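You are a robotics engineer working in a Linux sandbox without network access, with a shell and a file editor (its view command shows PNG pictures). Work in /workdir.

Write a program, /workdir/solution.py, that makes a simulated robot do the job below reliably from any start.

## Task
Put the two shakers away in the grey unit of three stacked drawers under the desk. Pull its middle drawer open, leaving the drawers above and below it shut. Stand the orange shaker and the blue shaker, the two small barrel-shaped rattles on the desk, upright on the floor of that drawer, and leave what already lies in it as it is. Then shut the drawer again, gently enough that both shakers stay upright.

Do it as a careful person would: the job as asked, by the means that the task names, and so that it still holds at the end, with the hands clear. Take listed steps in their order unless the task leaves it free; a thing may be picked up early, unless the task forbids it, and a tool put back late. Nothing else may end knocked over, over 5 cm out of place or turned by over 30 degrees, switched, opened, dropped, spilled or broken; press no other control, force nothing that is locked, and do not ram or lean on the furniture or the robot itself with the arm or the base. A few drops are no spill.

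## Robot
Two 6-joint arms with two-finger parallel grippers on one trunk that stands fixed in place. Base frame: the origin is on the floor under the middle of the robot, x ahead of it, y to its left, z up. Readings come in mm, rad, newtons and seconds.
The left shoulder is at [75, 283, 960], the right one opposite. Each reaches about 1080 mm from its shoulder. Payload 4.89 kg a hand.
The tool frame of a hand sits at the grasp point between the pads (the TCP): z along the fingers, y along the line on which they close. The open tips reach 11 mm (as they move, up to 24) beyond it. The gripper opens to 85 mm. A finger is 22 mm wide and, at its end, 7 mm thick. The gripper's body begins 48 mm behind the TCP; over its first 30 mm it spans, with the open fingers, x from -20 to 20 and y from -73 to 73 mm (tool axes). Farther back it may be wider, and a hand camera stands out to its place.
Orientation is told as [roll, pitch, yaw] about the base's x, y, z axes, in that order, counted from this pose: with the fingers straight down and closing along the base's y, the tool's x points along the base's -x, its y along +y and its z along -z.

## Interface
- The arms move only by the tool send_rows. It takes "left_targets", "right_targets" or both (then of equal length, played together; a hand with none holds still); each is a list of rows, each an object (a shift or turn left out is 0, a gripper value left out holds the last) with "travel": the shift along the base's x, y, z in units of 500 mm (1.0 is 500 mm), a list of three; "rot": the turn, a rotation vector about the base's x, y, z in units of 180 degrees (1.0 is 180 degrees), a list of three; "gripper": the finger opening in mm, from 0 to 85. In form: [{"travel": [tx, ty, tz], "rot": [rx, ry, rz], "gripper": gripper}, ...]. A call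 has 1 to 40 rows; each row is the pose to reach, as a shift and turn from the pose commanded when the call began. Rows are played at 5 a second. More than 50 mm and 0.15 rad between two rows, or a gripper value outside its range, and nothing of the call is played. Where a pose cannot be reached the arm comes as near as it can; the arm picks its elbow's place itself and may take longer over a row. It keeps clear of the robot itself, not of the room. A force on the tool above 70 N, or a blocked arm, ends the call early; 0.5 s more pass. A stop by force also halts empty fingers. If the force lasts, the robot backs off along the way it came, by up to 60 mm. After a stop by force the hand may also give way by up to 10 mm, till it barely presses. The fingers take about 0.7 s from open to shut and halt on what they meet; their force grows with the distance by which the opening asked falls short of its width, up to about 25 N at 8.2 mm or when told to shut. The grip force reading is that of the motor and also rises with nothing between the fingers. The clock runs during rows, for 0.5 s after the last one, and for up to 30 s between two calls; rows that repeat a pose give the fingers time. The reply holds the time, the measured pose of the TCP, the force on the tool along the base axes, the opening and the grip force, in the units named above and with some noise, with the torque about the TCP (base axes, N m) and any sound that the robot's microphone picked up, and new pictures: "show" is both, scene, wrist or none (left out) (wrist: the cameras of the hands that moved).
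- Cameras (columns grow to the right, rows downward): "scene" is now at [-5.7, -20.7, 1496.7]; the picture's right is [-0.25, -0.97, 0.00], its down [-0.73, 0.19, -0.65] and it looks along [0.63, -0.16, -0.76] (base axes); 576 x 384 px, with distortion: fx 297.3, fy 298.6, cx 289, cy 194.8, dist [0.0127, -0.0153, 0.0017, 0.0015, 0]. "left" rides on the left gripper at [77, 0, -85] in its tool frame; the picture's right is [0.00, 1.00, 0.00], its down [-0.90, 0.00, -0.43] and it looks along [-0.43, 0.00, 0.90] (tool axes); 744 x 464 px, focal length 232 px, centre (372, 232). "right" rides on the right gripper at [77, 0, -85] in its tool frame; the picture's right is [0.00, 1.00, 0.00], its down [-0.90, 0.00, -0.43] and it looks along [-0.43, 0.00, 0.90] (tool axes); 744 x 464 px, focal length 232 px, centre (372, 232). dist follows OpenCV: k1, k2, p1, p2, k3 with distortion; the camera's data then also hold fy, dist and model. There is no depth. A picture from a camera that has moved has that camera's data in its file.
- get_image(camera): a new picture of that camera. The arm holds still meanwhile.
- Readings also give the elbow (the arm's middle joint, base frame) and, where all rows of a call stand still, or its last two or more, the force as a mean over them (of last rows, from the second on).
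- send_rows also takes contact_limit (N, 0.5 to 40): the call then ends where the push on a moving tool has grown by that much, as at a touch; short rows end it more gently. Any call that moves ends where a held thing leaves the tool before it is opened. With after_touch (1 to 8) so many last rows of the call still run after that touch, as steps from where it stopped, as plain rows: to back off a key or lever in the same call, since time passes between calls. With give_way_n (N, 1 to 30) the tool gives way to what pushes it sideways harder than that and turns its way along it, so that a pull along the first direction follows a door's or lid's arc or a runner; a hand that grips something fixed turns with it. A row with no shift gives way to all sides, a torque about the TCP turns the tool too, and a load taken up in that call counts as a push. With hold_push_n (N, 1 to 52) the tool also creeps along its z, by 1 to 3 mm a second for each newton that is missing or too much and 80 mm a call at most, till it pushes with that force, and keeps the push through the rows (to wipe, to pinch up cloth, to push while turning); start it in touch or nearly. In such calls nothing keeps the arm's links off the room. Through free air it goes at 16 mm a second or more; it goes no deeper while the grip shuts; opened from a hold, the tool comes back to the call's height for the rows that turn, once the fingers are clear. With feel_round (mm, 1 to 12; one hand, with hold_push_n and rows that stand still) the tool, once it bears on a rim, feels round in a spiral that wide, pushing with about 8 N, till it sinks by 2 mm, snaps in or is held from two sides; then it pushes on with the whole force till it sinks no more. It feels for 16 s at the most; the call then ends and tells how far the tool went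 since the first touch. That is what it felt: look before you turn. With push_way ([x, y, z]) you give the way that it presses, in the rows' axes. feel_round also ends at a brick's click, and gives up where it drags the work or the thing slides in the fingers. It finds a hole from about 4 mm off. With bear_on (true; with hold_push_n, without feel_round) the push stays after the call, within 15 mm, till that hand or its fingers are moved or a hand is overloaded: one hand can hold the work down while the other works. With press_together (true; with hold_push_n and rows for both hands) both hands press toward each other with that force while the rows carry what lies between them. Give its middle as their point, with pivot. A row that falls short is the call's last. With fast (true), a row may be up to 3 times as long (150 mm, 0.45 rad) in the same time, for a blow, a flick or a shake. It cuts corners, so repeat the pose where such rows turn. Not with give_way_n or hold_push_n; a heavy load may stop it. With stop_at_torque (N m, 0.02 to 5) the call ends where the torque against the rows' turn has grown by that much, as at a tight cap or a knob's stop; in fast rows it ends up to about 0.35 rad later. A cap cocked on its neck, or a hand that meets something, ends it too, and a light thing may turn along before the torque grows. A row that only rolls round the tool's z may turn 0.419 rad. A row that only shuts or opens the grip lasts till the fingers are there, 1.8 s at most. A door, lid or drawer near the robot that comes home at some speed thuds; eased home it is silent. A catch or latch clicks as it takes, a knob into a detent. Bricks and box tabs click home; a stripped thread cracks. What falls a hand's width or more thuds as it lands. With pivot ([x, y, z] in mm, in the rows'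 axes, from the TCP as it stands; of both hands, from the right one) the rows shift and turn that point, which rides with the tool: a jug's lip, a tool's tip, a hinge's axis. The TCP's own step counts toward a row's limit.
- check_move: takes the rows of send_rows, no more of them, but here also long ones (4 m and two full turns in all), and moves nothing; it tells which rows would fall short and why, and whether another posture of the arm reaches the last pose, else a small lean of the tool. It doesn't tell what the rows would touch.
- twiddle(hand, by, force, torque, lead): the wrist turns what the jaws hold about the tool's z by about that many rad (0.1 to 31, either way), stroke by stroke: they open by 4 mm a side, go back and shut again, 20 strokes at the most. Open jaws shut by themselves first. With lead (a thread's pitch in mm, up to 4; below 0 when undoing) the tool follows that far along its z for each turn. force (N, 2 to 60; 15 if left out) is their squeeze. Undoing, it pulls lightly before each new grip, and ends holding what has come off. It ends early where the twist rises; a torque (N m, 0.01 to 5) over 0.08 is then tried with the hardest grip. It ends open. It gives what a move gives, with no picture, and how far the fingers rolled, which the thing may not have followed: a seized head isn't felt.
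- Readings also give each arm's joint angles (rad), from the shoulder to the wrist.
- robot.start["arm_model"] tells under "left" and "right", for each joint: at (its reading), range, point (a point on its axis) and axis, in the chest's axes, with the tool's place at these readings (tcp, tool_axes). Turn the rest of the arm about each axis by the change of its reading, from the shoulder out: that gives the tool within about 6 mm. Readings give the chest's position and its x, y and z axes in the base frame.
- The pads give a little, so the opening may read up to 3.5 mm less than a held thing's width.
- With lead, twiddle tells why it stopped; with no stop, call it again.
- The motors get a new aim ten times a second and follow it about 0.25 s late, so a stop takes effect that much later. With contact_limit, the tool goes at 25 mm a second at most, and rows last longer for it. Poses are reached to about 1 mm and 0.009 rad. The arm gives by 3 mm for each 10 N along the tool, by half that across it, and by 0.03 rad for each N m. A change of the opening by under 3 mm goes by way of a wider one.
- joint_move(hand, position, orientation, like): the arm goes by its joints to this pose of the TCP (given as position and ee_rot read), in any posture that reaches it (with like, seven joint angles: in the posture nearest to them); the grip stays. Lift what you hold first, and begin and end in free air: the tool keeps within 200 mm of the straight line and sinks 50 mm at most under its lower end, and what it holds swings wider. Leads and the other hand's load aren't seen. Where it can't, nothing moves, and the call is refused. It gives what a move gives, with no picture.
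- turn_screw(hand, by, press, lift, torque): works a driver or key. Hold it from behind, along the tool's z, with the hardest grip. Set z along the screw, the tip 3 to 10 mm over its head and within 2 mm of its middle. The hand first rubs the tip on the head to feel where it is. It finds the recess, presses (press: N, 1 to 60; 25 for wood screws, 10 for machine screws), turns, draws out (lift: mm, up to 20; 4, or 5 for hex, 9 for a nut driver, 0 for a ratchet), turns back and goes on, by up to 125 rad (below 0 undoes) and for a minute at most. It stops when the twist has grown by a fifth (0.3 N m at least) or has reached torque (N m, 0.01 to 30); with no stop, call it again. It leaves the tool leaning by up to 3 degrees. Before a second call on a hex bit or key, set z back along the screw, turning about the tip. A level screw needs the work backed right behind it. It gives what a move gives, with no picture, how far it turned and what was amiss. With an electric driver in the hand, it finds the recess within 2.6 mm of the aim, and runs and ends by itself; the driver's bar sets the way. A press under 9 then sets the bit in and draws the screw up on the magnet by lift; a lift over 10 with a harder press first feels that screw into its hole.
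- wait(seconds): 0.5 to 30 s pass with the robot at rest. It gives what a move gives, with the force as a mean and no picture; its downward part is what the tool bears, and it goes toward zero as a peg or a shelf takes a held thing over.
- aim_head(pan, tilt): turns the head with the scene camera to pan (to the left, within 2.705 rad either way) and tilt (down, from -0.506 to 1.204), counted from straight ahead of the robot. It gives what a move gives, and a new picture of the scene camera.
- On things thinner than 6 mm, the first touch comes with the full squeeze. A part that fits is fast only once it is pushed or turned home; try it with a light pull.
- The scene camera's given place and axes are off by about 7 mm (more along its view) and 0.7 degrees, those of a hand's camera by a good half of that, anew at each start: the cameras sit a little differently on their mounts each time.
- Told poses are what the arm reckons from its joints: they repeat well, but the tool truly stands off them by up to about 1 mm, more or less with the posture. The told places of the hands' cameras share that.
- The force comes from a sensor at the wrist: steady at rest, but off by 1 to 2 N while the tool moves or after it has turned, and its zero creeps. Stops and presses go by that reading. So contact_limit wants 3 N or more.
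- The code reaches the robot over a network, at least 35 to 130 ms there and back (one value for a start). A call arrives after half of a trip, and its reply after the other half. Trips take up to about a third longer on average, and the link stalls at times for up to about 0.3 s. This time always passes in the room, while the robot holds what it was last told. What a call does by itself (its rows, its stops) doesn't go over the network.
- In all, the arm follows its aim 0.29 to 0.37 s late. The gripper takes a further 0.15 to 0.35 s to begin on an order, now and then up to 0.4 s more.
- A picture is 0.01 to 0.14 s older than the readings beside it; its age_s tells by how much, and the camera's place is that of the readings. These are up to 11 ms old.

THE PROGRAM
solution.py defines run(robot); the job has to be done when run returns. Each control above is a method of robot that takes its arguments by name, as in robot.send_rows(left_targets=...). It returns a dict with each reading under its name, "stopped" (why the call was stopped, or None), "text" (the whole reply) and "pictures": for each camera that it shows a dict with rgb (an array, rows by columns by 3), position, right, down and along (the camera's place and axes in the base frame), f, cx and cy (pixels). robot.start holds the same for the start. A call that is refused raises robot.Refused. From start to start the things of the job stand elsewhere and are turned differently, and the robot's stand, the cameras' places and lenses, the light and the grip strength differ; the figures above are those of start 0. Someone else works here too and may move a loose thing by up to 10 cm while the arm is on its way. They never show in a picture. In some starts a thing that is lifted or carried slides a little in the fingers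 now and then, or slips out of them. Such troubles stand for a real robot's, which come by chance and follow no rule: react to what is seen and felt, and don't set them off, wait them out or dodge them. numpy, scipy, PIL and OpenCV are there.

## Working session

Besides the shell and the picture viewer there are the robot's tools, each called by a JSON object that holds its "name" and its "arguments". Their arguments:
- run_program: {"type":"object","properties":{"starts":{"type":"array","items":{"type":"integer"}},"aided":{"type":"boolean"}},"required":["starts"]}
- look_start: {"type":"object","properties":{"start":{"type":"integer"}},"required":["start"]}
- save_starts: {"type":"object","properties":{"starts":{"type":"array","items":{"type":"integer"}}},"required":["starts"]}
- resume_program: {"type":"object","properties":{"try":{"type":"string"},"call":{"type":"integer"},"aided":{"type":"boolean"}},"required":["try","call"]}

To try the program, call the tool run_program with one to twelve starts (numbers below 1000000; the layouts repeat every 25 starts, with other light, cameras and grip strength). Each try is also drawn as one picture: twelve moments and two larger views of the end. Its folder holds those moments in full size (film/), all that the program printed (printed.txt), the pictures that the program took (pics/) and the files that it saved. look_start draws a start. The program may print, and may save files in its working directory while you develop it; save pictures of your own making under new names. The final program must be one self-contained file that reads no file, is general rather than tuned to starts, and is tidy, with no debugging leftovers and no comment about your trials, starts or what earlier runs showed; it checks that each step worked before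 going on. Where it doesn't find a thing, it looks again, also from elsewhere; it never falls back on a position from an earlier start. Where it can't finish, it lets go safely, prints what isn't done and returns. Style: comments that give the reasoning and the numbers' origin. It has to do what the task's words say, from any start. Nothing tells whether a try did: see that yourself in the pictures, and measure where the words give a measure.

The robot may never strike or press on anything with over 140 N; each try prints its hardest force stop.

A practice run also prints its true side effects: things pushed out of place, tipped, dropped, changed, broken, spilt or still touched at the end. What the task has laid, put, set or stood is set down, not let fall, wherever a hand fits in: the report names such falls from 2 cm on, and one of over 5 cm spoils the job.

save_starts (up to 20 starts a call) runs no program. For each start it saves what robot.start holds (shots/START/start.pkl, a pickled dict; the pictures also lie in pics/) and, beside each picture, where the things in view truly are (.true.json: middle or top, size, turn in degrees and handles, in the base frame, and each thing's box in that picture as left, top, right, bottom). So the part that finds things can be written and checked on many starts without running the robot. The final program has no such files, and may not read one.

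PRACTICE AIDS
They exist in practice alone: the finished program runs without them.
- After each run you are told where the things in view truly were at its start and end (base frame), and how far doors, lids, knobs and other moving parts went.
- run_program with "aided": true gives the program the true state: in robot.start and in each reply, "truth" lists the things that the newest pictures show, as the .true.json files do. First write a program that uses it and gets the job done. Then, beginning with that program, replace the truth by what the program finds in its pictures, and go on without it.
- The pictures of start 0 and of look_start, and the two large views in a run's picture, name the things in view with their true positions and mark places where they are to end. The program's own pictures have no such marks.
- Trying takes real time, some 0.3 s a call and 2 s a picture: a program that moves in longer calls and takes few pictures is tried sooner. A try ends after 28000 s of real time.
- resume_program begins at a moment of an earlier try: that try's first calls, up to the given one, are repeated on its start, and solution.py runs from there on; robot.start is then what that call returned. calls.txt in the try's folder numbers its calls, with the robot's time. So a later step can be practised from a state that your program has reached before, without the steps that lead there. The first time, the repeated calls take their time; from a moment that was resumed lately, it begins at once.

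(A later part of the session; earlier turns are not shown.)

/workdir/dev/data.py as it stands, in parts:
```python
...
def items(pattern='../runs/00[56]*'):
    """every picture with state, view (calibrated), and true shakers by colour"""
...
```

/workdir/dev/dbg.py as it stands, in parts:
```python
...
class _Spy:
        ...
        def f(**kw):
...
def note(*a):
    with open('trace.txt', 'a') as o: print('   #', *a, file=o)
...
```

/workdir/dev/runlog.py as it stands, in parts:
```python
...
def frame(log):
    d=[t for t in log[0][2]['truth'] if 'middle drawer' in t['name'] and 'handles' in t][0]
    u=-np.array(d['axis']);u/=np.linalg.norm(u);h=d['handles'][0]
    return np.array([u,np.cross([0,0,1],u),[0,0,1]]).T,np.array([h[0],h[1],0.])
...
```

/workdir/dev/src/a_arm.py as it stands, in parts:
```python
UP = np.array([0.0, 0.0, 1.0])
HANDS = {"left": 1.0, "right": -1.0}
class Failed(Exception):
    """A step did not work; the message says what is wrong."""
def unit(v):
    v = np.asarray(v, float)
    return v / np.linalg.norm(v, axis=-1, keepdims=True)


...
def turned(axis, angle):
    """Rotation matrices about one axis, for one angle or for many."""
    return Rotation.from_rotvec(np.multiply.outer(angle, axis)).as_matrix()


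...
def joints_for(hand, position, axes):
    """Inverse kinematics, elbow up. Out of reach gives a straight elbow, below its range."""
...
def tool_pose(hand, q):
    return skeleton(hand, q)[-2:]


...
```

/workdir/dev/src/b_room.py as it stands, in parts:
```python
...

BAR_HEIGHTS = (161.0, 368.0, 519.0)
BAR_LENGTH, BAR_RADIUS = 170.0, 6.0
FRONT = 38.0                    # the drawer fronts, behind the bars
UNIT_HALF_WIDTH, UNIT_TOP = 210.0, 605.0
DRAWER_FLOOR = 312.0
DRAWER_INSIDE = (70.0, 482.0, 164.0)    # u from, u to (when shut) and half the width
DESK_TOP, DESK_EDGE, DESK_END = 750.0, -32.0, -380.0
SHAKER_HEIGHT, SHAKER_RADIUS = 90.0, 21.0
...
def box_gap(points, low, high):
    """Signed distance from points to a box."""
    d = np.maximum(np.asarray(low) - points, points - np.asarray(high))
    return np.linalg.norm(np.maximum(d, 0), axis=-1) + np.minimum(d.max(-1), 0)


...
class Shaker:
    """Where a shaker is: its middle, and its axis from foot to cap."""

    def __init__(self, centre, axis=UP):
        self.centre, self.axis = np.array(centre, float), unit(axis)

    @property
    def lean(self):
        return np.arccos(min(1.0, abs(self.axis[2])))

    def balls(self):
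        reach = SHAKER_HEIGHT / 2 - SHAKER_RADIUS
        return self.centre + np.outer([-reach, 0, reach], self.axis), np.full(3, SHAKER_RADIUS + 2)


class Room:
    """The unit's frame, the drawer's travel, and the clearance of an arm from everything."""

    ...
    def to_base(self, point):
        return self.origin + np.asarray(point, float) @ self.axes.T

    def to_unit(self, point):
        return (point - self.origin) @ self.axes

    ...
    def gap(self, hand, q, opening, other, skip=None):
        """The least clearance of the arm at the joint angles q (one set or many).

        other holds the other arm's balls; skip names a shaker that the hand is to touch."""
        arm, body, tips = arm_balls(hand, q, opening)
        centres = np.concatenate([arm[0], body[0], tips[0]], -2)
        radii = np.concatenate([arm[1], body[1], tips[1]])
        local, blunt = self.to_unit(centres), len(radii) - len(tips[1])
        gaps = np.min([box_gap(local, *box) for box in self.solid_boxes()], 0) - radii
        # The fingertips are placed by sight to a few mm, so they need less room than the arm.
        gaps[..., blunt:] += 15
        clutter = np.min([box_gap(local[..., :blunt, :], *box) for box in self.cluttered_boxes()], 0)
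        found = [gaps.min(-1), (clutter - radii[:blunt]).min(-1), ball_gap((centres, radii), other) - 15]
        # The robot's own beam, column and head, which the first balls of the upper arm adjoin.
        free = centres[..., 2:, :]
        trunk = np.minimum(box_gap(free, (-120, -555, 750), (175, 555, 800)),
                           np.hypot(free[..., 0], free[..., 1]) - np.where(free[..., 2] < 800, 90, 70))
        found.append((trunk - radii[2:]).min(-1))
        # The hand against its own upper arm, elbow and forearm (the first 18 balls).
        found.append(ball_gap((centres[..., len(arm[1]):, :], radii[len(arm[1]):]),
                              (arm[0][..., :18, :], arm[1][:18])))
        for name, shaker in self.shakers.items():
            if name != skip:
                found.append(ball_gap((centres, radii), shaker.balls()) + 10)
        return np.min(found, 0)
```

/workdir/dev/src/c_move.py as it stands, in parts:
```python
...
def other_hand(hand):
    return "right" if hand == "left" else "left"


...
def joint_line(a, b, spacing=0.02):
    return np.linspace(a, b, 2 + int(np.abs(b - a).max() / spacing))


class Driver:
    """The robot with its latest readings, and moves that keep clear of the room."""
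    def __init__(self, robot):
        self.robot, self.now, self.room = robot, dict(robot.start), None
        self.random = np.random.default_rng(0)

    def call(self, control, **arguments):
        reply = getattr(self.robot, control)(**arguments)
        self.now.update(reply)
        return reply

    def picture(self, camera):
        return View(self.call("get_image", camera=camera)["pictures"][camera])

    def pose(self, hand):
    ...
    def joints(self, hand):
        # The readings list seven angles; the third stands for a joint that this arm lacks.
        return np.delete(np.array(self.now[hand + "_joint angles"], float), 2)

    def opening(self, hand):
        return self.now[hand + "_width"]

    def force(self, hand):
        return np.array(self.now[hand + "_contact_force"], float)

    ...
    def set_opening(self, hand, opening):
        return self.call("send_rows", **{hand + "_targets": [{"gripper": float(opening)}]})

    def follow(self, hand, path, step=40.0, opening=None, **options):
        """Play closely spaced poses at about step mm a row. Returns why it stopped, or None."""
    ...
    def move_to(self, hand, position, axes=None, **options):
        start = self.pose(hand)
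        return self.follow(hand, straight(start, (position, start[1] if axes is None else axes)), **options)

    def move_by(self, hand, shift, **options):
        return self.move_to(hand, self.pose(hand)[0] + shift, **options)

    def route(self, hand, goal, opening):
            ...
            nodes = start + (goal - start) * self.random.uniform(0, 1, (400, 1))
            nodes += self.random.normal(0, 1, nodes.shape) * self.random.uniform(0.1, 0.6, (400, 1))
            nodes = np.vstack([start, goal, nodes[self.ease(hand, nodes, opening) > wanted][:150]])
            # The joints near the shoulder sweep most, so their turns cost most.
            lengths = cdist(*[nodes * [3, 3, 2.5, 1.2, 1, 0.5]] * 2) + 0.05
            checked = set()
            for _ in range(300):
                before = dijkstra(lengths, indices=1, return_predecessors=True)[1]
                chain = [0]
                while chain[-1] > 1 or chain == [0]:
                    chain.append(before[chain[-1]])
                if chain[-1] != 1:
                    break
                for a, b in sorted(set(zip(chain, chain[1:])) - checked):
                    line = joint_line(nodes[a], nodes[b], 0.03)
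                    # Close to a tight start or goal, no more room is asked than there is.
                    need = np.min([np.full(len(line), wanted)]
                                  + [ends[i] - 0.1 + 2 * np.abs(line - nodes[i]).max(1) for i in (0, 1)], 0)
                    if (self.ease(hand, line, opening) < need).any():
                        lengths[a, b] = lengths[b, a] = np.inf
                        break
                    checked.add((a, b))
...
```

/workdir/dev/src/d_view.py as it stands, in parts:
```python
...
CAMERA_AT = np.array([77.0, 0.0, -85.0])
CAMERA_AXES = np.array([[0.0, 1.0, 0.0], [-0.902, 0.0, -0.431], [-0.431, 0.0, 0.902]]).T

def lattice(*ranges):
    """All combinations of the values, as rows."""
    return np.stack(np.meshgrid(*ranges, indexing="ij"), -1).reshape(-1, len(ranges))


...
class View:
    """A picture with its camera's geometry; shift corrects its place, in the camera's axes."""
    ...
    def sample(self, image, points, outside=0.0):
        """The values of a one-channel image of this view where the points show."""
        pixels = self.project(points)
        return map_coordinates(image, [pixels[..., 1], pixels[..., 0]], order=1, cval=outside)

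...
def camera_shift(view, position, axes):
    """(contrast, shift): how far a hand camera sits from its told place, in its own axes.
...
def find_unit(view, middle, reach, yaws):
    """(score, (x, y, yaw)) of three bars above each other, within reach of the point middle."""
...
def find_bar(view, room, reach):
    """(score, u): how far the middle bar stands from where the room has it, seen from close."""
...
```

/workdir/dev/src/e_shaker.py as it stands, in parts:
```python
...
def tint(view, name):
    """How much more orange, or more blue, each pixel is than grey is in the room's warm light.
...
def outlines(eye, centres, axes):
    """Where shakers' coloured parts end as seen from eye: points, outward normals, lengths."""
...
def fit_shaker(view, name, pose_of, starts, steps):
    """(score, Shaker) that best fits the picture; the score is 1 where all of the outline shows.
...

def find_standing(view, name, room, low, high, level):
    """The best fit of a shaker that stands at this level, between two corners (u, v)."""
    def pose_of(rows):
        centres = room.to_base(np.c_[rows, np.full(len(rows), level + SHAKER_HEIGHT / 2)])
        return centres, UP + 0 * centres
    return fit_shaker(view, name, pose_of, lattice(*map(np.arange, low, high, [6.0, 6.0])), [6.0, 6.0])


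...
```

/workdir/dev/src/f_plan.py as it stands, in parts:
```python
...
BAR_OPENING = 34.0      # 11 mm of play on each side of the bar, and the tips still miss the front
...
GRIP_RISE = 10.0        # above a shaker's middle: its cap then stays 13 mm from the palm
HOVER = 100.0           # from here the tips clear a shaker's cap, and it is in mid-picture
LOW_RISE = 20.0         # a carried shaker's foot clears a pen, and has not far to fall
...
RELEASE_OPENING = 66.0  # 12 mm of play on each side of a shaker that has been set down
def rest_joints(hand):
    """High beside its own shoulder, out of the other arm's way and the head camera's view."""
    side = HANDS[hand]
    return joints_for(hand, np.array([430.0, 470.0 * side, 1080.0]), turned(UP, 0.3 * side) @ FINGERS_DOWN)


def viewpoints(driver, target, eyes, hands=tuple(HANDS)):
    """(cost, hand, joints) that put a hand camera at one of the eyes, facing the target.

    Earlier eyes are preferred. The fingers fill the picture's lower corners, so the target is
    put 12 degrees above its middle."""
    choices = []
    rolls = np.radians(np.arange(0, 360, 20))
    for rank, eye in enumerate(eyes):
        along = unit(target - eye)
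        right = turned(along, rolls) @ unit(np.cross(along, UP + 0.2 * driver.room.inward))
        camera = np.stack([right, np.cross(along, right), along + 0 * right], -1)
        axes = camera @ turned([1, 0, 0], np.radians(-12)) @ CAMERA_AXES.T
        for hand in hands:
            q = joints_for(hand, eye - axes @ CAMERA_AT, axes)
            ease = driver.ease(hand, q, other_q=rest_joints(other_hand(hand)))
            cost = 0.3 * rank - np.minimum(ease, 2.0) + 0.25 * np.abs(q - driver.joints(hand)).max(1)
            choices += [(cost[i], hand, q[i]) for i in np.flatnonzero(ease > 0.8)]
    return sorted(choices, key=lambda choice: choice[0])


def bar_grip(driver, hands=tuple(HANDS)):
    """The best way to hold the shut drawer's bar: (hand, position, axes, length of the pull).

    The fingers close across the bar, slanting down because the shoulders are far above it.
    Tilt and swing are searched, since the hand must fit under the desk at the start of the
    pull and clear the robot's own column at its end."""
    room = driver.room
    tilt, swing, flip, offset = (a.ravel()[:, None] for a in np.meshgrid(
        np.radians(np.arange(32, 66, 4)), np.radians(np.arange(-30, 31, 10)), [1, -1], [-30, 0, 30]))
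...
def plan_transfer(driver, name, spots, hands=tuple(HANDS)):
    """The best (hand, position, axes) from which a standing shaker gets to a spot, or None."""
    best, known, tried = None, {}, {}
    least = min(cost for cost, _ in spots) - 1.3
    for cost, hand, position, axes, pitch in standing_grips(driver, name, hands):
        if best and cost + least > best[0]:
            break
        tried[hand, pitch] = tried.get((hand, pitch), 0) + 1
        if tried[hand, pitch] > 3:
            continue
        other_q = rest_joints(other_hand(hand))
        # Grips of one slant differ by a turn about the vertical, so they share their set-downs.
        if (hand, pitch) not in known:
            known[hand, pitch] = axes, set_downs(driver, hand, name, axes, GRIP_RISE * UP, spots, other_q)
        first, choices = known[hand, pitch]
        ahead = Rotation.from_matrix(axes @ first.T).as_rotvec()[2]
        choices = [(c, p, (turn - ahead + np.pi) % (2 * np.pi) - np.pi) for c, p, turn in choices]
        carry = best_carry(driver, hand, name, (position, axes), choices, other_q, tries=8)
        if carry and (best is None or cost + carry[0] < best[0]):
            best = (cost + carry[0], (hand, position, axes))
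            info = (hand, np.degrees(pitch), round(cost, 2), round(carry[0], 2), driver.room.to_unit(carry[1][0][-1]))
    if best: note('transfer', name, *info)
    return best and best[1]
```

View /workdir/view/a.png

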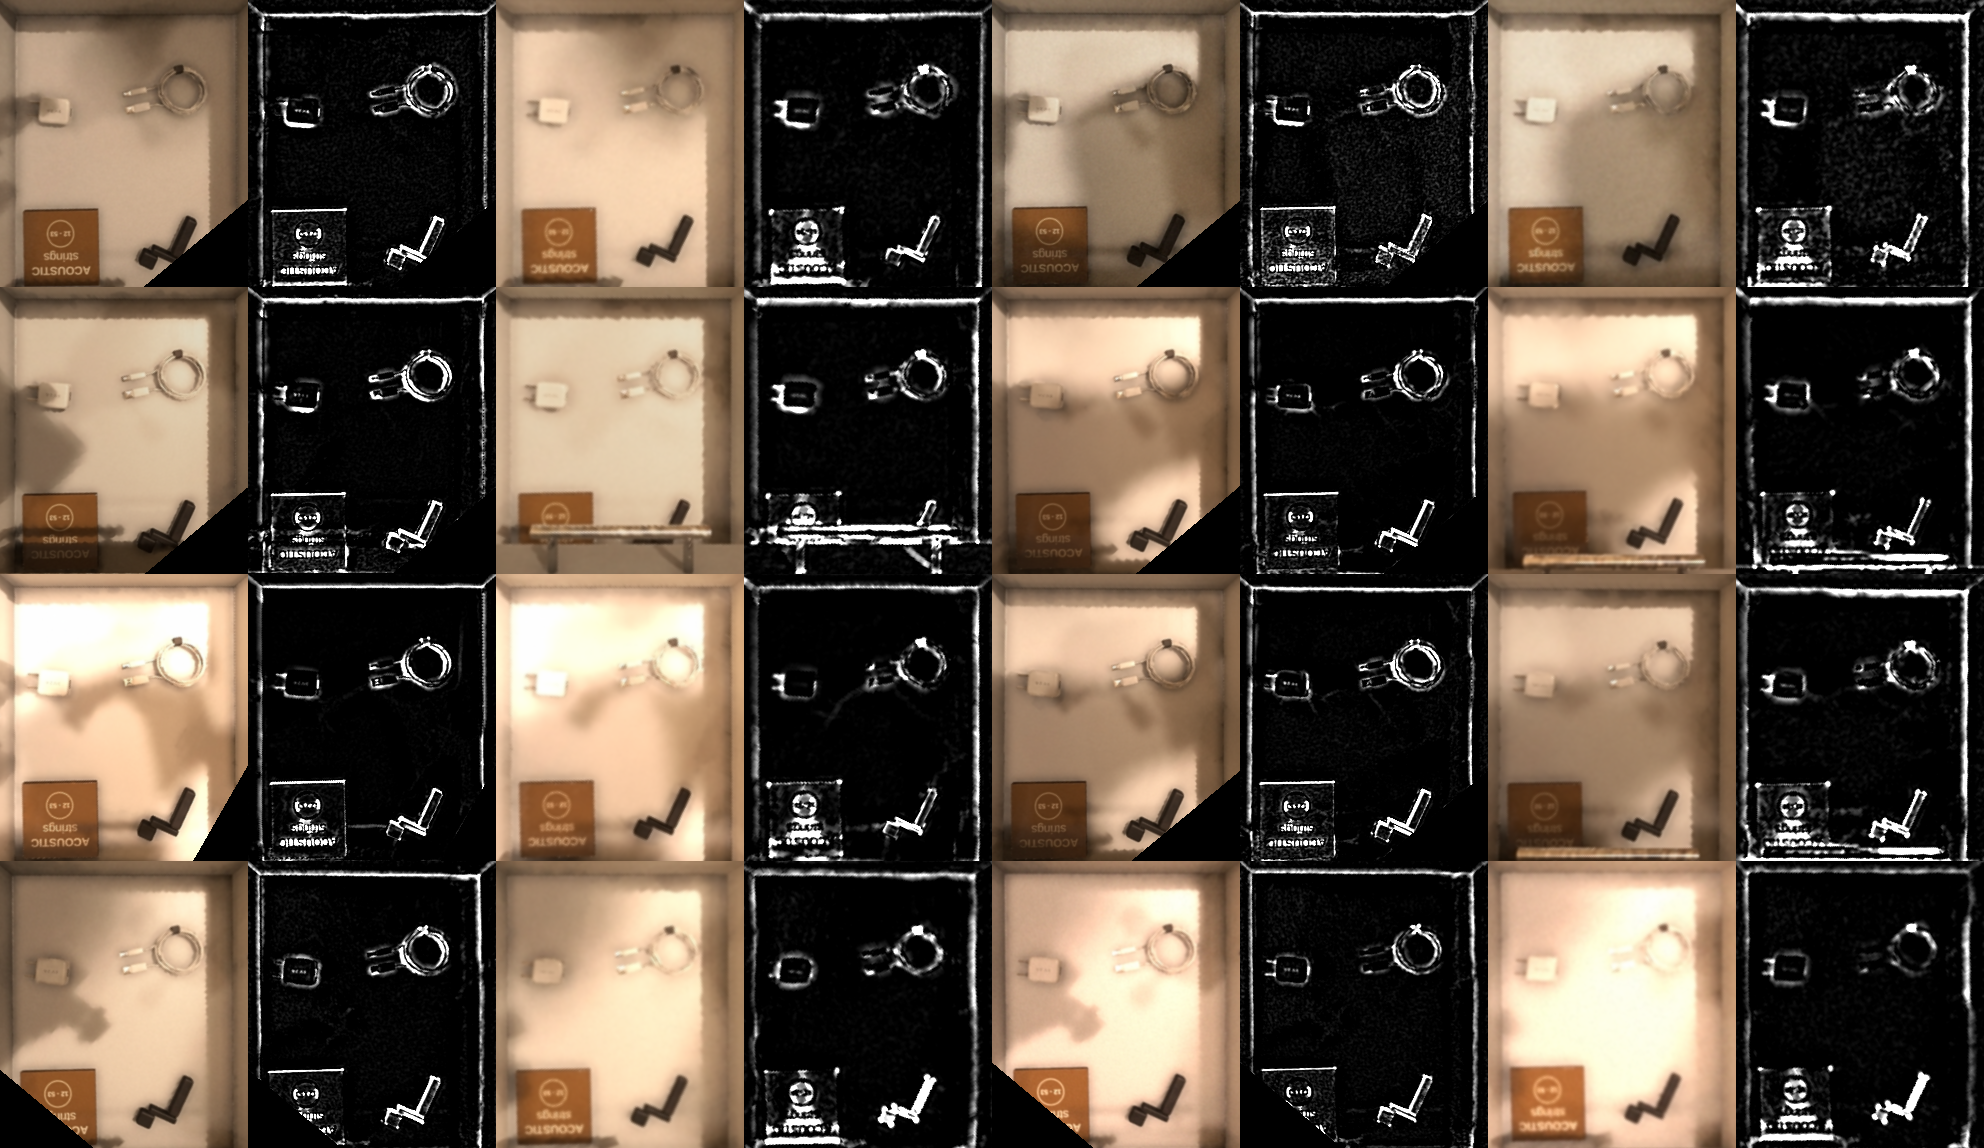

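```bash
cd /workdir/dev && python3 - <<'EOF'
# ---- room: slab over the desk for free travel
s=open('src/b_room.py').read()
s=s.replace('''BAR_HEIGHTS = (161.0, 368.0, 519.0)''','''BAR_HEIGHTS = (162.0, 368.0, 518.0)''')
s=s.replace('''    def balls(self):
        reach''','''    @property
    def stands(self):
        return self.lean < 0.1

    @property
    def level(self):
        """The height of what it rests on: the desk's top or the drawer's floor."""
        return DESK_TOP if self.centre[2] > UNIT_TOP else DRAWER_FLOOR

    def balls(self):
        reach''')
s=s.replace('''        for name, shaker in self.shakers.items():
            if name != skip:''','''        if skip is None:
            # An arm that is only passing keeps above the shakers, wherever they may be by now.
            above = box_gap(local, (DESK_EDGE, DESK_END, DESK_TOP), (900, 3000, DESK_TOP + SHAKER_HEIGHT))
            found.append((above - radii).min(-1) + 10)
        for name, shaker in self.shakers.items():
            if name != skip:''')
open('src/b_room.py','w').write(s)

# ---- driver: calibrated pictures
s=open('src/c_move.py').read()
s=s.replace('''        self.random = np.random.default_rng(0)
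''','''        self.random = np.random.default_rng(0)
        self.shifts = {hand: [] for hand in HANDS}
''')
s=s.replace('''        return View(self.call("get_image", camera=camera)["pictures"][camera])
''','''        """A new view; each one that shows the fingers wide open helps to place that camera."""
        picture = self.call("get_image", camera=camera)["pictures"][camera]
        if camera in HANDS and self.opening(camera) > 84 and len(self.shifts[camera]) < 5:
            contrast, shift = camera_shift(View(picture), *self.pose(camera))
            if contrast > 0.65:
                self.shifts[camera].append(shift)
        return View(picture, np.median(self.shifts.get(camera) or np.zeros((1, 3)), 0))
''')
open('src/c_move.py','w').write(s)

# ---- viewpoints with coverage
s=open('src/f_plan.py').read()
a=s.index('def viewpoints');b=s.index('def bar_grip')
s=s[:a]+'''def viewpoint(driver, points, eyes, hands):
    """(number of the eye, hand, joints) that best shows the points to a hand camera, or None.

    Earlier eyes are preferred. The fingers fill the picture's bottom and leave the part from
    45 degrees above its middle to 9 below, so that part is aimed at the points."""
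    best = None
    rolls = np.radians(np.arange(0, 360, 15))
    for rank, eye in enumerate(eyes):
        along = unit(points.mean(0) - eye)
        right = turned(along, rolls) @ unit(np.cross(along, UP + 0.2 * driver.room.inward))
        camera = np.stack([right, np.cross(along, right), along + 0 * right], -1)
        camera = camera @ turned([1, 0, 0], np.radians(-17))
        x, y, z = np.moveaxis((points - eye) @ camera, -1, 0)
        missed = ((np.abs(x) > 1.5 * z) | (y < -0.95 * z) | (y > 0.14 * z)).mean(1)
        axes = camera @ CAMERA_AXES.T
        for hand in hands:
            other = other_hand(hand)
            q = joints_for(hand, eye - axes @ CAMERA_AT, axes)
            ease = driver.ease(hand, q, other_q=rest_joints(other))
            travel = np.abs(q - driver.joints(hand)).max(1) + np.abs(rest_joints(other) - driver.joints(other)).max()
            cost = np.where(ease > 0.8, 0.3 * rank + 6 * missed - np.minimum(ease, 2.0) + 0.2 * travel, np.inf)
            i = np.argmin(cost)
            if cost[i] < (best[0] if best else np.inf):
                best = (cost[i], (rank, hand, q[i]))
    return best and best[1]


'''+s[b:]
s=s.replace('''    """The best (hand, position, axes) from which a standing shaker gets to a spot, or None."""''','''    """The best (hand, path) for taking a standing shaker to one of the spots, or None."""''')
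s=s.replace("best = (cost + carry[0], (hand, position, axes))","best = (cost + carry[0], (hand, carry[1]))")
open('src/f_plan.py','w').write(s)

s=open('src/e_shaker.py').read()
a=s.index('def find_standing')
s=s[:a]+'''def find_shaker(view, name, room, low, high, level):
    """(score, Shaker) standing or lying at this level, between the corners low and high (u, v)."""
    def standing(rows):
        centres = room.to_base(np.c_[rows, np.full(len(rows), level + SHAKER_HEIGHT / 2)])
        return centres, UP + 0 * centres

    def lying(rows):
        centres = room.to_base(np.c_[rows[:, :2], np.full(len(rows), level + SHAKER_RADIUS)])
        return centres, turned(UP, rows[:, 2])[..., 0]

    headings = np.arange(0, np.pi, np.pi / 12)
    fits = [fit_shaker(view, name, standing, lattice(*map(np.arange, low, high, [6.0, 6.0])), [6.0, 6.0]),
            fit_shaker(view, name, lying, lattice(*map(np.arange, low, high, [8.0, 8.0]), headings), [8.0, 8.0, 0.25])]
    note('fit', name, *[(round(float(f[0]), 2), room.to_unit(f[1].centre).round().tolist()) for f in fits])
    return max(fits, key=lambda fit: fit[0])


def find_slide(view, name, position):
    """(score, mm) by which an upright shaker has slid down from its grip at position."""
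    def sunk(rows):
        return position - (GRIP_RISE + rows) * UP, UP + 0 * rows

    score, shaker = fit_shaker(view, name, sunk, lattice(np.arange(-12.0, 60, 4)), [4.0])
    return score, position[2] - GRIP_RISE - shaker.centre[2]


# ---------------------------------------------------------------- seeing what is free

CELL = 2.0      # mm, of the maps of the drawer's floor and the desk


def creases(view):
    """How much darker than on both sides each pixel is: edges of things, but not of shadows."""
    return cv2.morphologyEx(view.light, cv2.MORPH_BLACKHAT, np.ones((5, 5), np.uint8))


def find_floor(view, room):
    """(contrast, v): where the open drawer's floor lies, by the creases along its two sides."""
    u = np.arange(DRAWER_INSIDE[0] + 20, min(300, room.pulled), 6.0) - room.pulled
    v = np.arange(-30.0, 31)
    dark = creases(view)
    sides = [view.sample(dark, room.to_base(lattice(u, v + side * (DRAWER_INSIDE[2] + 2), [DRAWER_FLOOR])))
             for side in (-1, 1)]
    profile = np.median(np.reshape(sides, (2, len(u), len(v))), 1).mean(0)
    return profile.max(), v[np.argmax(profile)]


def floor_spots(view, room):
    """Rows of (u, v, clearance) on the open drawer's floor, in the unit's frame.

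    The white cable and plug differ from the pale floor only by their thin dark outlines."""
    u = np.arange(DRAWER_INSIDE[0], DRAWER_INSIDE[1], CELL) - room.pulled
    v = np.arange(-DRAWER_INSIDE[2], DRAWER_INSIDE[2], CELL)
    points = room.to_base(lattice(u, v, [DRAWER_FLOOR]))
    pale = np.median(view.sample(view.light, points))
    # Grain reaches 0.03 and an outline 0.1 or more; no shadow is three times darker than the floor.
    taken = (creases(view) > 0.055) | (view.light < pale - 1.1) | (tint(view, "orange") > 0.25)
    taken[FINGER_ROW:] = True
    taken = cv2.dilate(taken.astype(np.float32), np.ones((2, 2), np.uint8))
    free = (view.sample(taken, points, 1.0) < 0.5).reshape(len(u), len(v))
    clearance = CELL * cv2.distanceTransform(np.pad(free, 1).astype(np.uint8), cv2.DIST_L2, 5)[1:-1, 1:-1]
    return np.c_[lattice(u[::8], v[::8]), clearance[::8, ::8].ravel()]
'''
open('src/e_shaker.py','w').write(s)
s=open('src/d_view.py').read()
s=s.replace('''

def lattice(''','''FINGER_ROW = 268        # the fingers show in a hand camera's picture from this row down


def lattice(''',1).replace("]).T\nFINGER","]).T\nFINGER")
open('src/d_view.py','w').write(s)
EOF
sed -n 1,12p src/d_view.py
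cat > src/g_job.py <<'EOF'

# ---------------------------------------------------------------- the job

SHAKERS = ("orange", "blue")
# Shares of a shaker's outline. Other things on the desk reach 0.45; in the drawer the pale
# floor shines on a shaker's flanks, but there is less to mistake for one.
SEEN = {DESK_TOP: 0.55, DRAWER_FLOOR: 0.36}
BAR_SEEN = 0.35         # anything but the bars scores below 0.25


class Job:
    """The steps of the task, each with its checks."""

    def __init__(self, robot):
        self.driver, self.room = Driver(robot), None
        self.bar = None         # (hand, position when shut, axes) of the grip on the bar
        self.spots = []         # (cost, middle of a standing shaker) on the drawer's floor

    # ------------------------------------------------------------ looking

    def make_way(self, hand):
        """Only one arm works at a time."""
        self.driver.travel(other_hand(hand), rest_joints(other_hand(hand)))

    def hand_views(self, points, eyes, hands=tuple(HANDS)):
        """Views of the points from one of the eyes after another (both in the unit's frame)."""
        eyes = list(eyes)
        while choice := viewpoint(self.driver, self.room.to_base(points), self.room.to_base(np.reshape(eyes, (-1, 3))), hands):
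            rank, hand, q = choice
            note('eye', eyes[rank], hand)
            del eyes[rank]
            self.make_way(hand)
            self.driver.travel(hand, q)
            yield self.driver.picture(hand)

    def head_views(self, directions):
        """The head's views in these directions (pan, tilt), with both arms drawn back."""
        for hand in HANDS:
            if self.room:
                self.driver.travel(hand, rest_joints(hand))
            else:
                # The hands start well above the desk, and this only takes them up and back.
                self.driver.follow(hand, tool_pose(hand, joint_line(self.driver.joints(hand), rest_joints(hand))))
        for pan, tilt in directions:
            yield View(self.driver.call("aim_head", pan=float(pan), tilt=float(tilt))["pictures"]["scene"])

    def locate_unit(self):
        """Find the three bars with the head, good to some 40 mm, then with a hand, to some 5."""
        for view in chain([View(self.driver.now["pictures"]["scene"])],
                          self.head_views([(0, 0.9), (0.5, 0.9), (-0.5, 0.9), (0, 1.15), (0, 0.65)])):
            score, pose = find_unit(view, np.array([700.0, 0.0]), 600, np.radians(np.arange(-88, 89, 4)))
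            note('unit', score, pose)
            if score > BAR_SEEN:
                break
        else:
            raise Failed("the head camera does not show the drawer unit")
        room = self.room = self.driver.room = Room(*pose)
        eyes = [(-330, 0, 600), (-330, 100, 640), (-330, -100, 640), (-280, 0, 540), (-280, 150, 560)]
        for view in self.hand_views(lattice([0], [-130, 130], BAR_HEIGHTS), eyes):
            score, pose = find_unit(view, room.origin, 90, room.yaw + np.radians(np.arange(-10, 11, 2)))
            note('unit', score, pose)
            if score > BAR_SEEN + 0.1:
                room.place(*pose)
                return
        raise Failed("the hand cameras do not show the unit's bars")

    def look_for(self, view, name, low, high, level):
        """Note the shaker's place if the view shows it between these corners."""
        score, shaker = find_shaker(view, name, self.room, low, high, level)
        if score > SEEN[level]:
            self.room.shakers[name] = shaker
        return score > SEEN[level]

    def look_again(self, view, name):
        """The same around its last place, as far as someone may have moved it."""
        shaker = self.room.shakers[name]
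        place = self.room.to_unit(shaker.centre)[:2]
        low, high = self.area(shaker.level)
        return self.look_for(view, name, np.maximum(place - 130, low), np.minimum(place + 130, high), shaker.level)

    def area(self, level):
        """The corners (u, v) between which a shaker can be on the desk or in the drawer."""
        if level == DESK_TOP:
            return np.array([DESK_EDGE - 20, DESK_END - 20]), np.array([400.0, 520.0])
        front, _, half = DRAWER_INSIDE
        return np.array([front - self.room.pulled + 10, 10 - half]), np.array([FRONT + 40, half - 5])

    def survey_drawer(self):
        """See which shakers are in the open drawer, and where its floor is free."""
        room = self.room
        low, high = self.area(DRAWER_FLOOR)
        due = [name for name in SHAKERS if name in room.shakers and room.shakers[name].level == DRAWER_FLOOR]
        for name in due:
            del room.shakers[name]
        u, self.spots = low[0] + 130, []
        eyes = [(u, 0, 660), (u - 50, 0, 660), (u, 70, 660), (u, -70, 660), (u, 0, 760), (u + 60, 0, 700)]
        points = lattice(np.linspace(low[0], -30, 4), [low[1], 0, high[1]], [DRAWER_FLOOR])
        for view in islice(self.hand_views(points, eyes), 4):
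            contrast, v = find_floor(view, room)
            note('floor', contrast, v)
            if contrast < 0.04:
                continue
            room.place(*room.to_base([0, v, 0])[:2], room.yaw)
            for name in SHAKERS:
                if name not in room.shakers:
                    self.look_for(view, name, low, high, DRAWER_FLOOR)
            self.spots = self.spots or self.free_spots(floor_spots(view, room))
            if all(self.stowed(name) for name in SHAKERS) or (self.spots and all(name in room.shakers for name in due)):
                return
        if not self.spots:
            raise Failed("no free floor shows in the drawer")

    def free_spots(self, rows):
        """The roomiest places that a hand coming from above can get to, past the desk's edge."""
        rows = rows[(rows[:, 0] < DESK_EDGE - 55) & (rows[:, 2] > SHAKER_RADIUS + 12)]
        centres = self.room.to_base(np.c_[rows[:, :2], np.full(len(rows), DRAWER_FLOOR + SHAKER_HEIGHT / 2)])
        play = rows[:, 2] - SHAKER_RADIUS
        for shaker in self.room.shakers.values():
            play = np.minimum(play, np.linalg.norm(centres - shaker.centre, axis=1) - 2 * SHAKER_RADIUS - 20)
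        return [(-min(play[i], 40) / 25, centres[i]) for i in np.argsort(-play)[:70] if play[i] > 12]

    def survey_desk(self, names):
        """Look over the desk, from several places if need be, till these shakers are seen."""
        room = self.room
        low, high = self.area(DESK_TOP)
        for name in names:
            room.shakers.pop(name, None)

        def part(left, right):
            v = (left + right) / 2
            return self.hand_views(lattice([0, 150, 300], np.linspace(right, left, 4), [DESK_TOP + 45]),
                                   [(-40, v, 1130), (-120, v, 1130), (-40, v + 120, 1130), (-120, v + 150, 1130)])

        x, y, z = room.to_base([100, 0, DESK_TOP]) - self.driver.robot.start["pictures"]["scene"]["position"]
        for view in chain(islice(part(350, -350), 1), islice(part(0, -400), 1), islice(part(500, 0), 1),
                          self.head_views([(np.arctan2(y, x), np.arctan2(-z, np.hypot(x, y)))])):
            for name in names:
                if name not in room.shakers:
                    self.look_for(view, name, low, high, DESK_TOP)
            if all(name in room.shakers for name in names):
                return

    def stowed(self, name):
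        shaker = self.room.shakers.get(name)
        return bool(shaker) and shaker.level == DRAWER_FLOOR and shaker.stands

    # ------------------------------------------------------------ the drawer

    def bar_pose(self):
        hand, shut, axes = self.bar
        return hand, shut - self.room.pulled * self.room.inward, axes

    def face_bar(self):
        """Bring the hand before the bar. With the drawer out, the robot's column leaves less room."""
        hand, position, axes = self.bar_pose()
        self.make_way(hand)
        self.driver.travel(hand, joints_for(hand, position - self.standoff() * axes[:, 2], axes), BAR_OPENING)

    def standoff(self):
        return np.interp(self.room.pulled, [0, 300], [80, 45])

    def bar_offset(self):
        """How far the bar stands inward of its expected place, as the hand before it sees it."""
        hand, u = self.bar[0], -self.room.pulled
        eyes = [(u - 120, 0, 600), (u - 60, 80, 620), (u - 60, -80, 620)]
        for view in chain([self.driver.picture(hand)], self.hand_views(lattice([u], [-90, 90], BAR_HEIGHTS[1:2]), eyes)):
            score, offset = find_bar(view, self.room, 25)
            note('bar', score, offset)
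            if score > BAR_SEEN + 0.1:
                return offset
        raise Failed("the middle drawer's bar is not where it should be")

    def take_bar(self, first):
        """Close the fingers on the bar. Only at first is the unit's own place still in doubt."""
        driver, room = self.driver, self.room
        for _ in range(3):
            self.face_bar()
            offset = self.bar_offset()
            if first:
                room.place(*room.to_base([offset, 0, 0])[:2], room.yaw)
                self.bar = (self.bar[0], self.bar[1] + offset * room.inward, self.bar[2])
            elif abs(offset) > 4:
                room.pulled -= offset
            self.face_bar()
            hand, position, axes = self.bar_pose()
            if not driver.move_to(hand, position, axes, step=15, contact_limit=8):
                driver.set_opening(hand, 0)
                if self.holds(hand, 2 * BAR_RADIUS):
                    return hand
            self.leave_bar()
        raise Failed("the fingers do not get hold of the bar")

    def leave_bar(self):
        hand = self.bar[0]
        self.driver.set_opening(hand, BAR_OPENING)
        self.driver.move_by(hand, -self.standoff() * self.bar[2][:, 2], step=20)

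    def holds(self, hand, width):
        # The pads give, so the opening reads up to 3.5 mm less than the width.
        return -5 < self.driver.opening(hand) - width < 4

    def open_drawer(self):
        driver, room = self.driver, self.room
        *self.bar, pull = bar_grip(driver)
        for _ in range(3):
            hand = self.take_bar(first=room.pulled == 0)
            shut = self.bar[1]
            # Slowly out of the catch; after that the hand gives way to follow the runners.
            if room.pulled > 20 or not driver.move_to(hand, shut - 20 * room.inward, step=5):
                driver.move_to(hand, shut - pull * room.inward, step=20, give_way_n=5)
            position, axes = driver.pose(hand)
            room.pulled = max(0.0, (shut - position) @ room.inward)
            held = self.holds(hand, 2 * BAR_RADIUS)
            note('pulled', room.to_unit(position) - room.to_unit(shut), driver.force(hand))
            if held and room.pulled > 200:
                # The way that the hand went tells the unit's direction better than a picture.
                room.place(*room.origin[:2], np.arctan2(*(shut - position)[1::-1]))
                self.bar = (hand, np.r_[shut[:2], position[2]], axes)
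            self.leave_bar()
            if held and room.pulled > pull - 25:
                return
        raise Failed("the middle drawer does not come out far enough")

    def shut_drawer(self):
        driver, room = self.driver, self.room
        for _ in range(3):
            hand = self.take_bar(first=False)
            shut = self.bar[1]
            # 80 mm a second, reached gradually, is far from tipping a shaker (3.5 m/s2); the last
            # 25 mm, where the catch takes, go at 15 mm a second and end at the first firm touch.
            if room.pulled < 30 or not driver.move_to(hand, shut - 25 * room.inward, step=16, give_way_n=5):
                driver.move_to(hand, shut + 10 * room.inward, step=3, contact_limit=10)
            room.pulled = max(0.0, (shut - driver.pose(hand)[0]) @ room.inward)
            note('shut', room.pulled)
            self.leave_bar()
            if room.pulled < 2 and self.bar_offset() > -4:
                room.pulled = 0.0
                return
        raise Failed("the middle drawer does not shut")

    # ------------------------------------------------------------ the shakers

    def plan(self, name):
        if self.room.shakers[name].stands:
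            return plan_transfer(self.driver, name, self.spots)
        return None

    def pick_up(self, name, move):
        """Grip the shaker, looking again at each stage of the way in. Returns (hand, path) or None."""
        driver, room = self.driver, self.room
        for _ in range(4):
            hand, (positions, frames) = move
            planned, axes, shift = room.shakers[name], frames[0], np.zeros(3)
            self.make_way(hand)
            driver.travel(hand, joints_for(hand, positions[0] - HOVER * axes[:, 2], axes))
            for back in (HOVER, HOVER / 2, 0):
                touched = back < HOVER and driver.move_to(hand, positions[0] + shift - back * axes[:, 2], axes,
                                                          step=15, contact_limit=6)
                view = driver.picture(hand)
                seen = self.look_again(view, name)
                for other in set(room.shakers) - {name} if back == HOVER else ():
                    if room.shakers[other].level == planned.level:
                        self.look_again(view, other)
                shift = room.shakers[name].centre - planned.centre
                note('near', back, shift, touched)
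                if touched or not seen or np.linalg.norm(shift) > 10 or abs(room.shakers[name].axis @ planned.axis) < 0.99:
                    break
            else:
                driver.move_to(hand, positions[0] + shift, axes, step=10)
                driver.set_opening(hand, 0)
                if self.holds(hand, 2 * SHAKER_RADIUS):
                    return hand, (positions + np.outer(np.linspace(1, 0, len(positions)) ** 4, shift), frames)
                driver.set_opening(hand, 85)
            driver.move_by(hand, (back - HOVER) * axes[:, 2], step=20)
            move = seen and self.plan(name)
            if not move:
                break
        return None

    def carry(self, name, hand, path):
        """Take the held shaker along the path and stand it at its end, or wherever is safe."""
        driver, room = self.driver, self.room
        positions, frames = path
        u, height = room.to_unit(positions)[:, 0], positions[:, 2]
        # The grip is checked at the last place where the shaker could still be stood on the desk.
        check = max(np.flatnonzero((u >= min(45, u[0] - 1)) & (height > DESK_TOP)), default=0)
        # It may have slid down unseen, so the last 55 mm are left to the sense of touch.
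        last = np.flatnonzero(height >= min(height[-1] + 55, height.max() - 1))[-1]
        for a, b in ((0, check), (check, last)):
            stopped = a < b and driver.follow(hand, (positions[a:b + 1], frames[a:b + 1]), step=30)
            if not self.holds(hand, 2 * SHAKER_RADIUS):
                note('LOST', stopped, room.to_unit(driver.pose(hand)[0]))
                del room.shakers[name]
                return self.let_go(hand, 85)
            if stopped:
                here = np.argmin(np.linalg.norm(positions - driver.pose(hand)[0], axis=1))
                back = np.argmax(height > height[0] + LOW_RISE - 1)
                if here > back:
                    driver.follow(hand, (positions[back:here + 1][::-1], frames[back:here + 1][::-1]), step=20)
                return self.set_down(name, hand, height[0])
            if b == check:
                score, slide = find_slide(driver.picture(hand), name, driver.pose(hand)[0])
                note('slide', score, slide)
                if (slide > 12 or score < 0.3) and self.regrips > 0:
                    self.regrips -= 1
                    return self.set_down(name, hand, height[0])
        return self.set_down(name, hand, height[-1])

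    def set_down(self, name, hand, height):
        """Lower the hand till the shaker stands, which is due at this height, and let go."""
        driver = self.driver
        for _ in range(4):
            before = driver.pose(hand)[0]
            touched = driver.move_to(hand, np.r_[before[:2], height - 8], step=5, contact_limit=4)
            position = driver.pose(hand)[0]
            note('down', position[2] - height, bool(touched))
            # An early touch may be the sensor's noise: it counts if the next try gets no further.
            if not touched or position[2] < height + 4 or before[2] - position[2] < 3:
                break
        self.room.shakers[name] = Shaker(np.r_[position[:2], height - GRIP_RISE])
        self.let_go(hand, RELEASE_OPENING)

    def let_go(self, hand, opening):
        """Open the fingers, and rise till they are clear of a standing shaker."""
        self.driver.set_opening(hand, opening)
        self.driver.move_by(hand, 60 * UP, step=15)
        if self.driver.pose(hand)[0][2] < UNIT_TOP:
            self.driver.move_by(hand, 90 * UP)

    def stow_shakers(self):
        """Look, move one shaker and look again, till both stand in the drawer or nothing helps."""
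        room, self.regrips = self.room, 3
        for _ in range(10):
            for name in [name for name, shaker in room.shakers.items() if shaker.level == DESK_TOP]:
                del room.shakers[name]
            self.survey_drawer()
            outside = [name for name in SHAKERS if name not in room.shakers]
            if outside:
                self.survey_desk(outside)
            for name in SHAKERS:
                move = name in room.shakers and not self.stowed(name) and self.plan(name)
                if move:
                    break
            else:
                return
            move = self.pick_up(name, move)
            if move:
                self.carry(name, *move)


def run(robot):
    job = Job(robot)
    job.locate_unit()
    job.open_drawer()
    job.stow_shakers()
    left = [name for name in SHAKERS if not job.stowed(name)]
    job.shut_drawer()
    for hand in HANDS:
        job.driver.travel(hand, rest_joints(hand))
    print("Not done:" if left else "Done.", *left)
EOF
cat > src/0_head.py <<'EOF'
"""Put the two shakers away in the middle drawer of the unit under the desk."""

from itertools import chain, islice

import cv2
import numpy as np
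from scipy.ndimage import map_coordinates
from scipy.sparse.csgraph import dijkstra
from scipy.spatial.distance import cdist
from scipy.spatial.transform import Rotation, Slerp

EOF
python3 - <<'EOF'
s=open('/workdir/dev/src/c_move.py').read()
s=s.replace('chain = [0]','stops = [0]').replace('while chain[-1] > 1 or chain == [0]:','while stops[-1] > 1 or stops == [0]:').replace('chain.append(before[chain[-1]])','stops.append(before[stops[-1]])').replace('if chain[-1] != 1','if stops[-1] != 1').replace('zip(chain, chain[1:])','zip(stops, stops[1:])')
open('/workdir/dev/src/c_move.py','w').write(s)
EOF
grep -n chain src/c_move.py; head -5 src/a_arm.py
cat > build.sh <<'EOF'
cd /workdir/dev; cat src/*.py "$@" > ../solution.py; python3 -m py_compile ../solution.py && wc -l ../solution.py
EOF
sh build.sh dbg.py
```

```text
# ---------------------------------------------------------------- pictures

# The hand camera's place and its axes (right, down, along, as columns) in the tool frame.
CAMERA_AT = np.array([77.0, 0.0, -85.0])
CAMERA_AXES = np.array([[0.0, 1.0, 0.0], [-0.902, 0.0, -0.431], [-0.431, 0.0, 0.902]]).T
FINGER_ROW = 268        # the fingers show in a hand camera's picture from this row down


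def lattice(*ranges):
    """All combinations of the values, as rows."""
    return np.stack(np.meshgrid(*ranges, indexing="ij"), -1).reshape(-1, len(ranges))
UP = np.array([0.0, 0.0, 1.0])
HANDS = {"left": 1.0, "right": -1.0}


class Failed(Exception):
1275 ../solution.py
```

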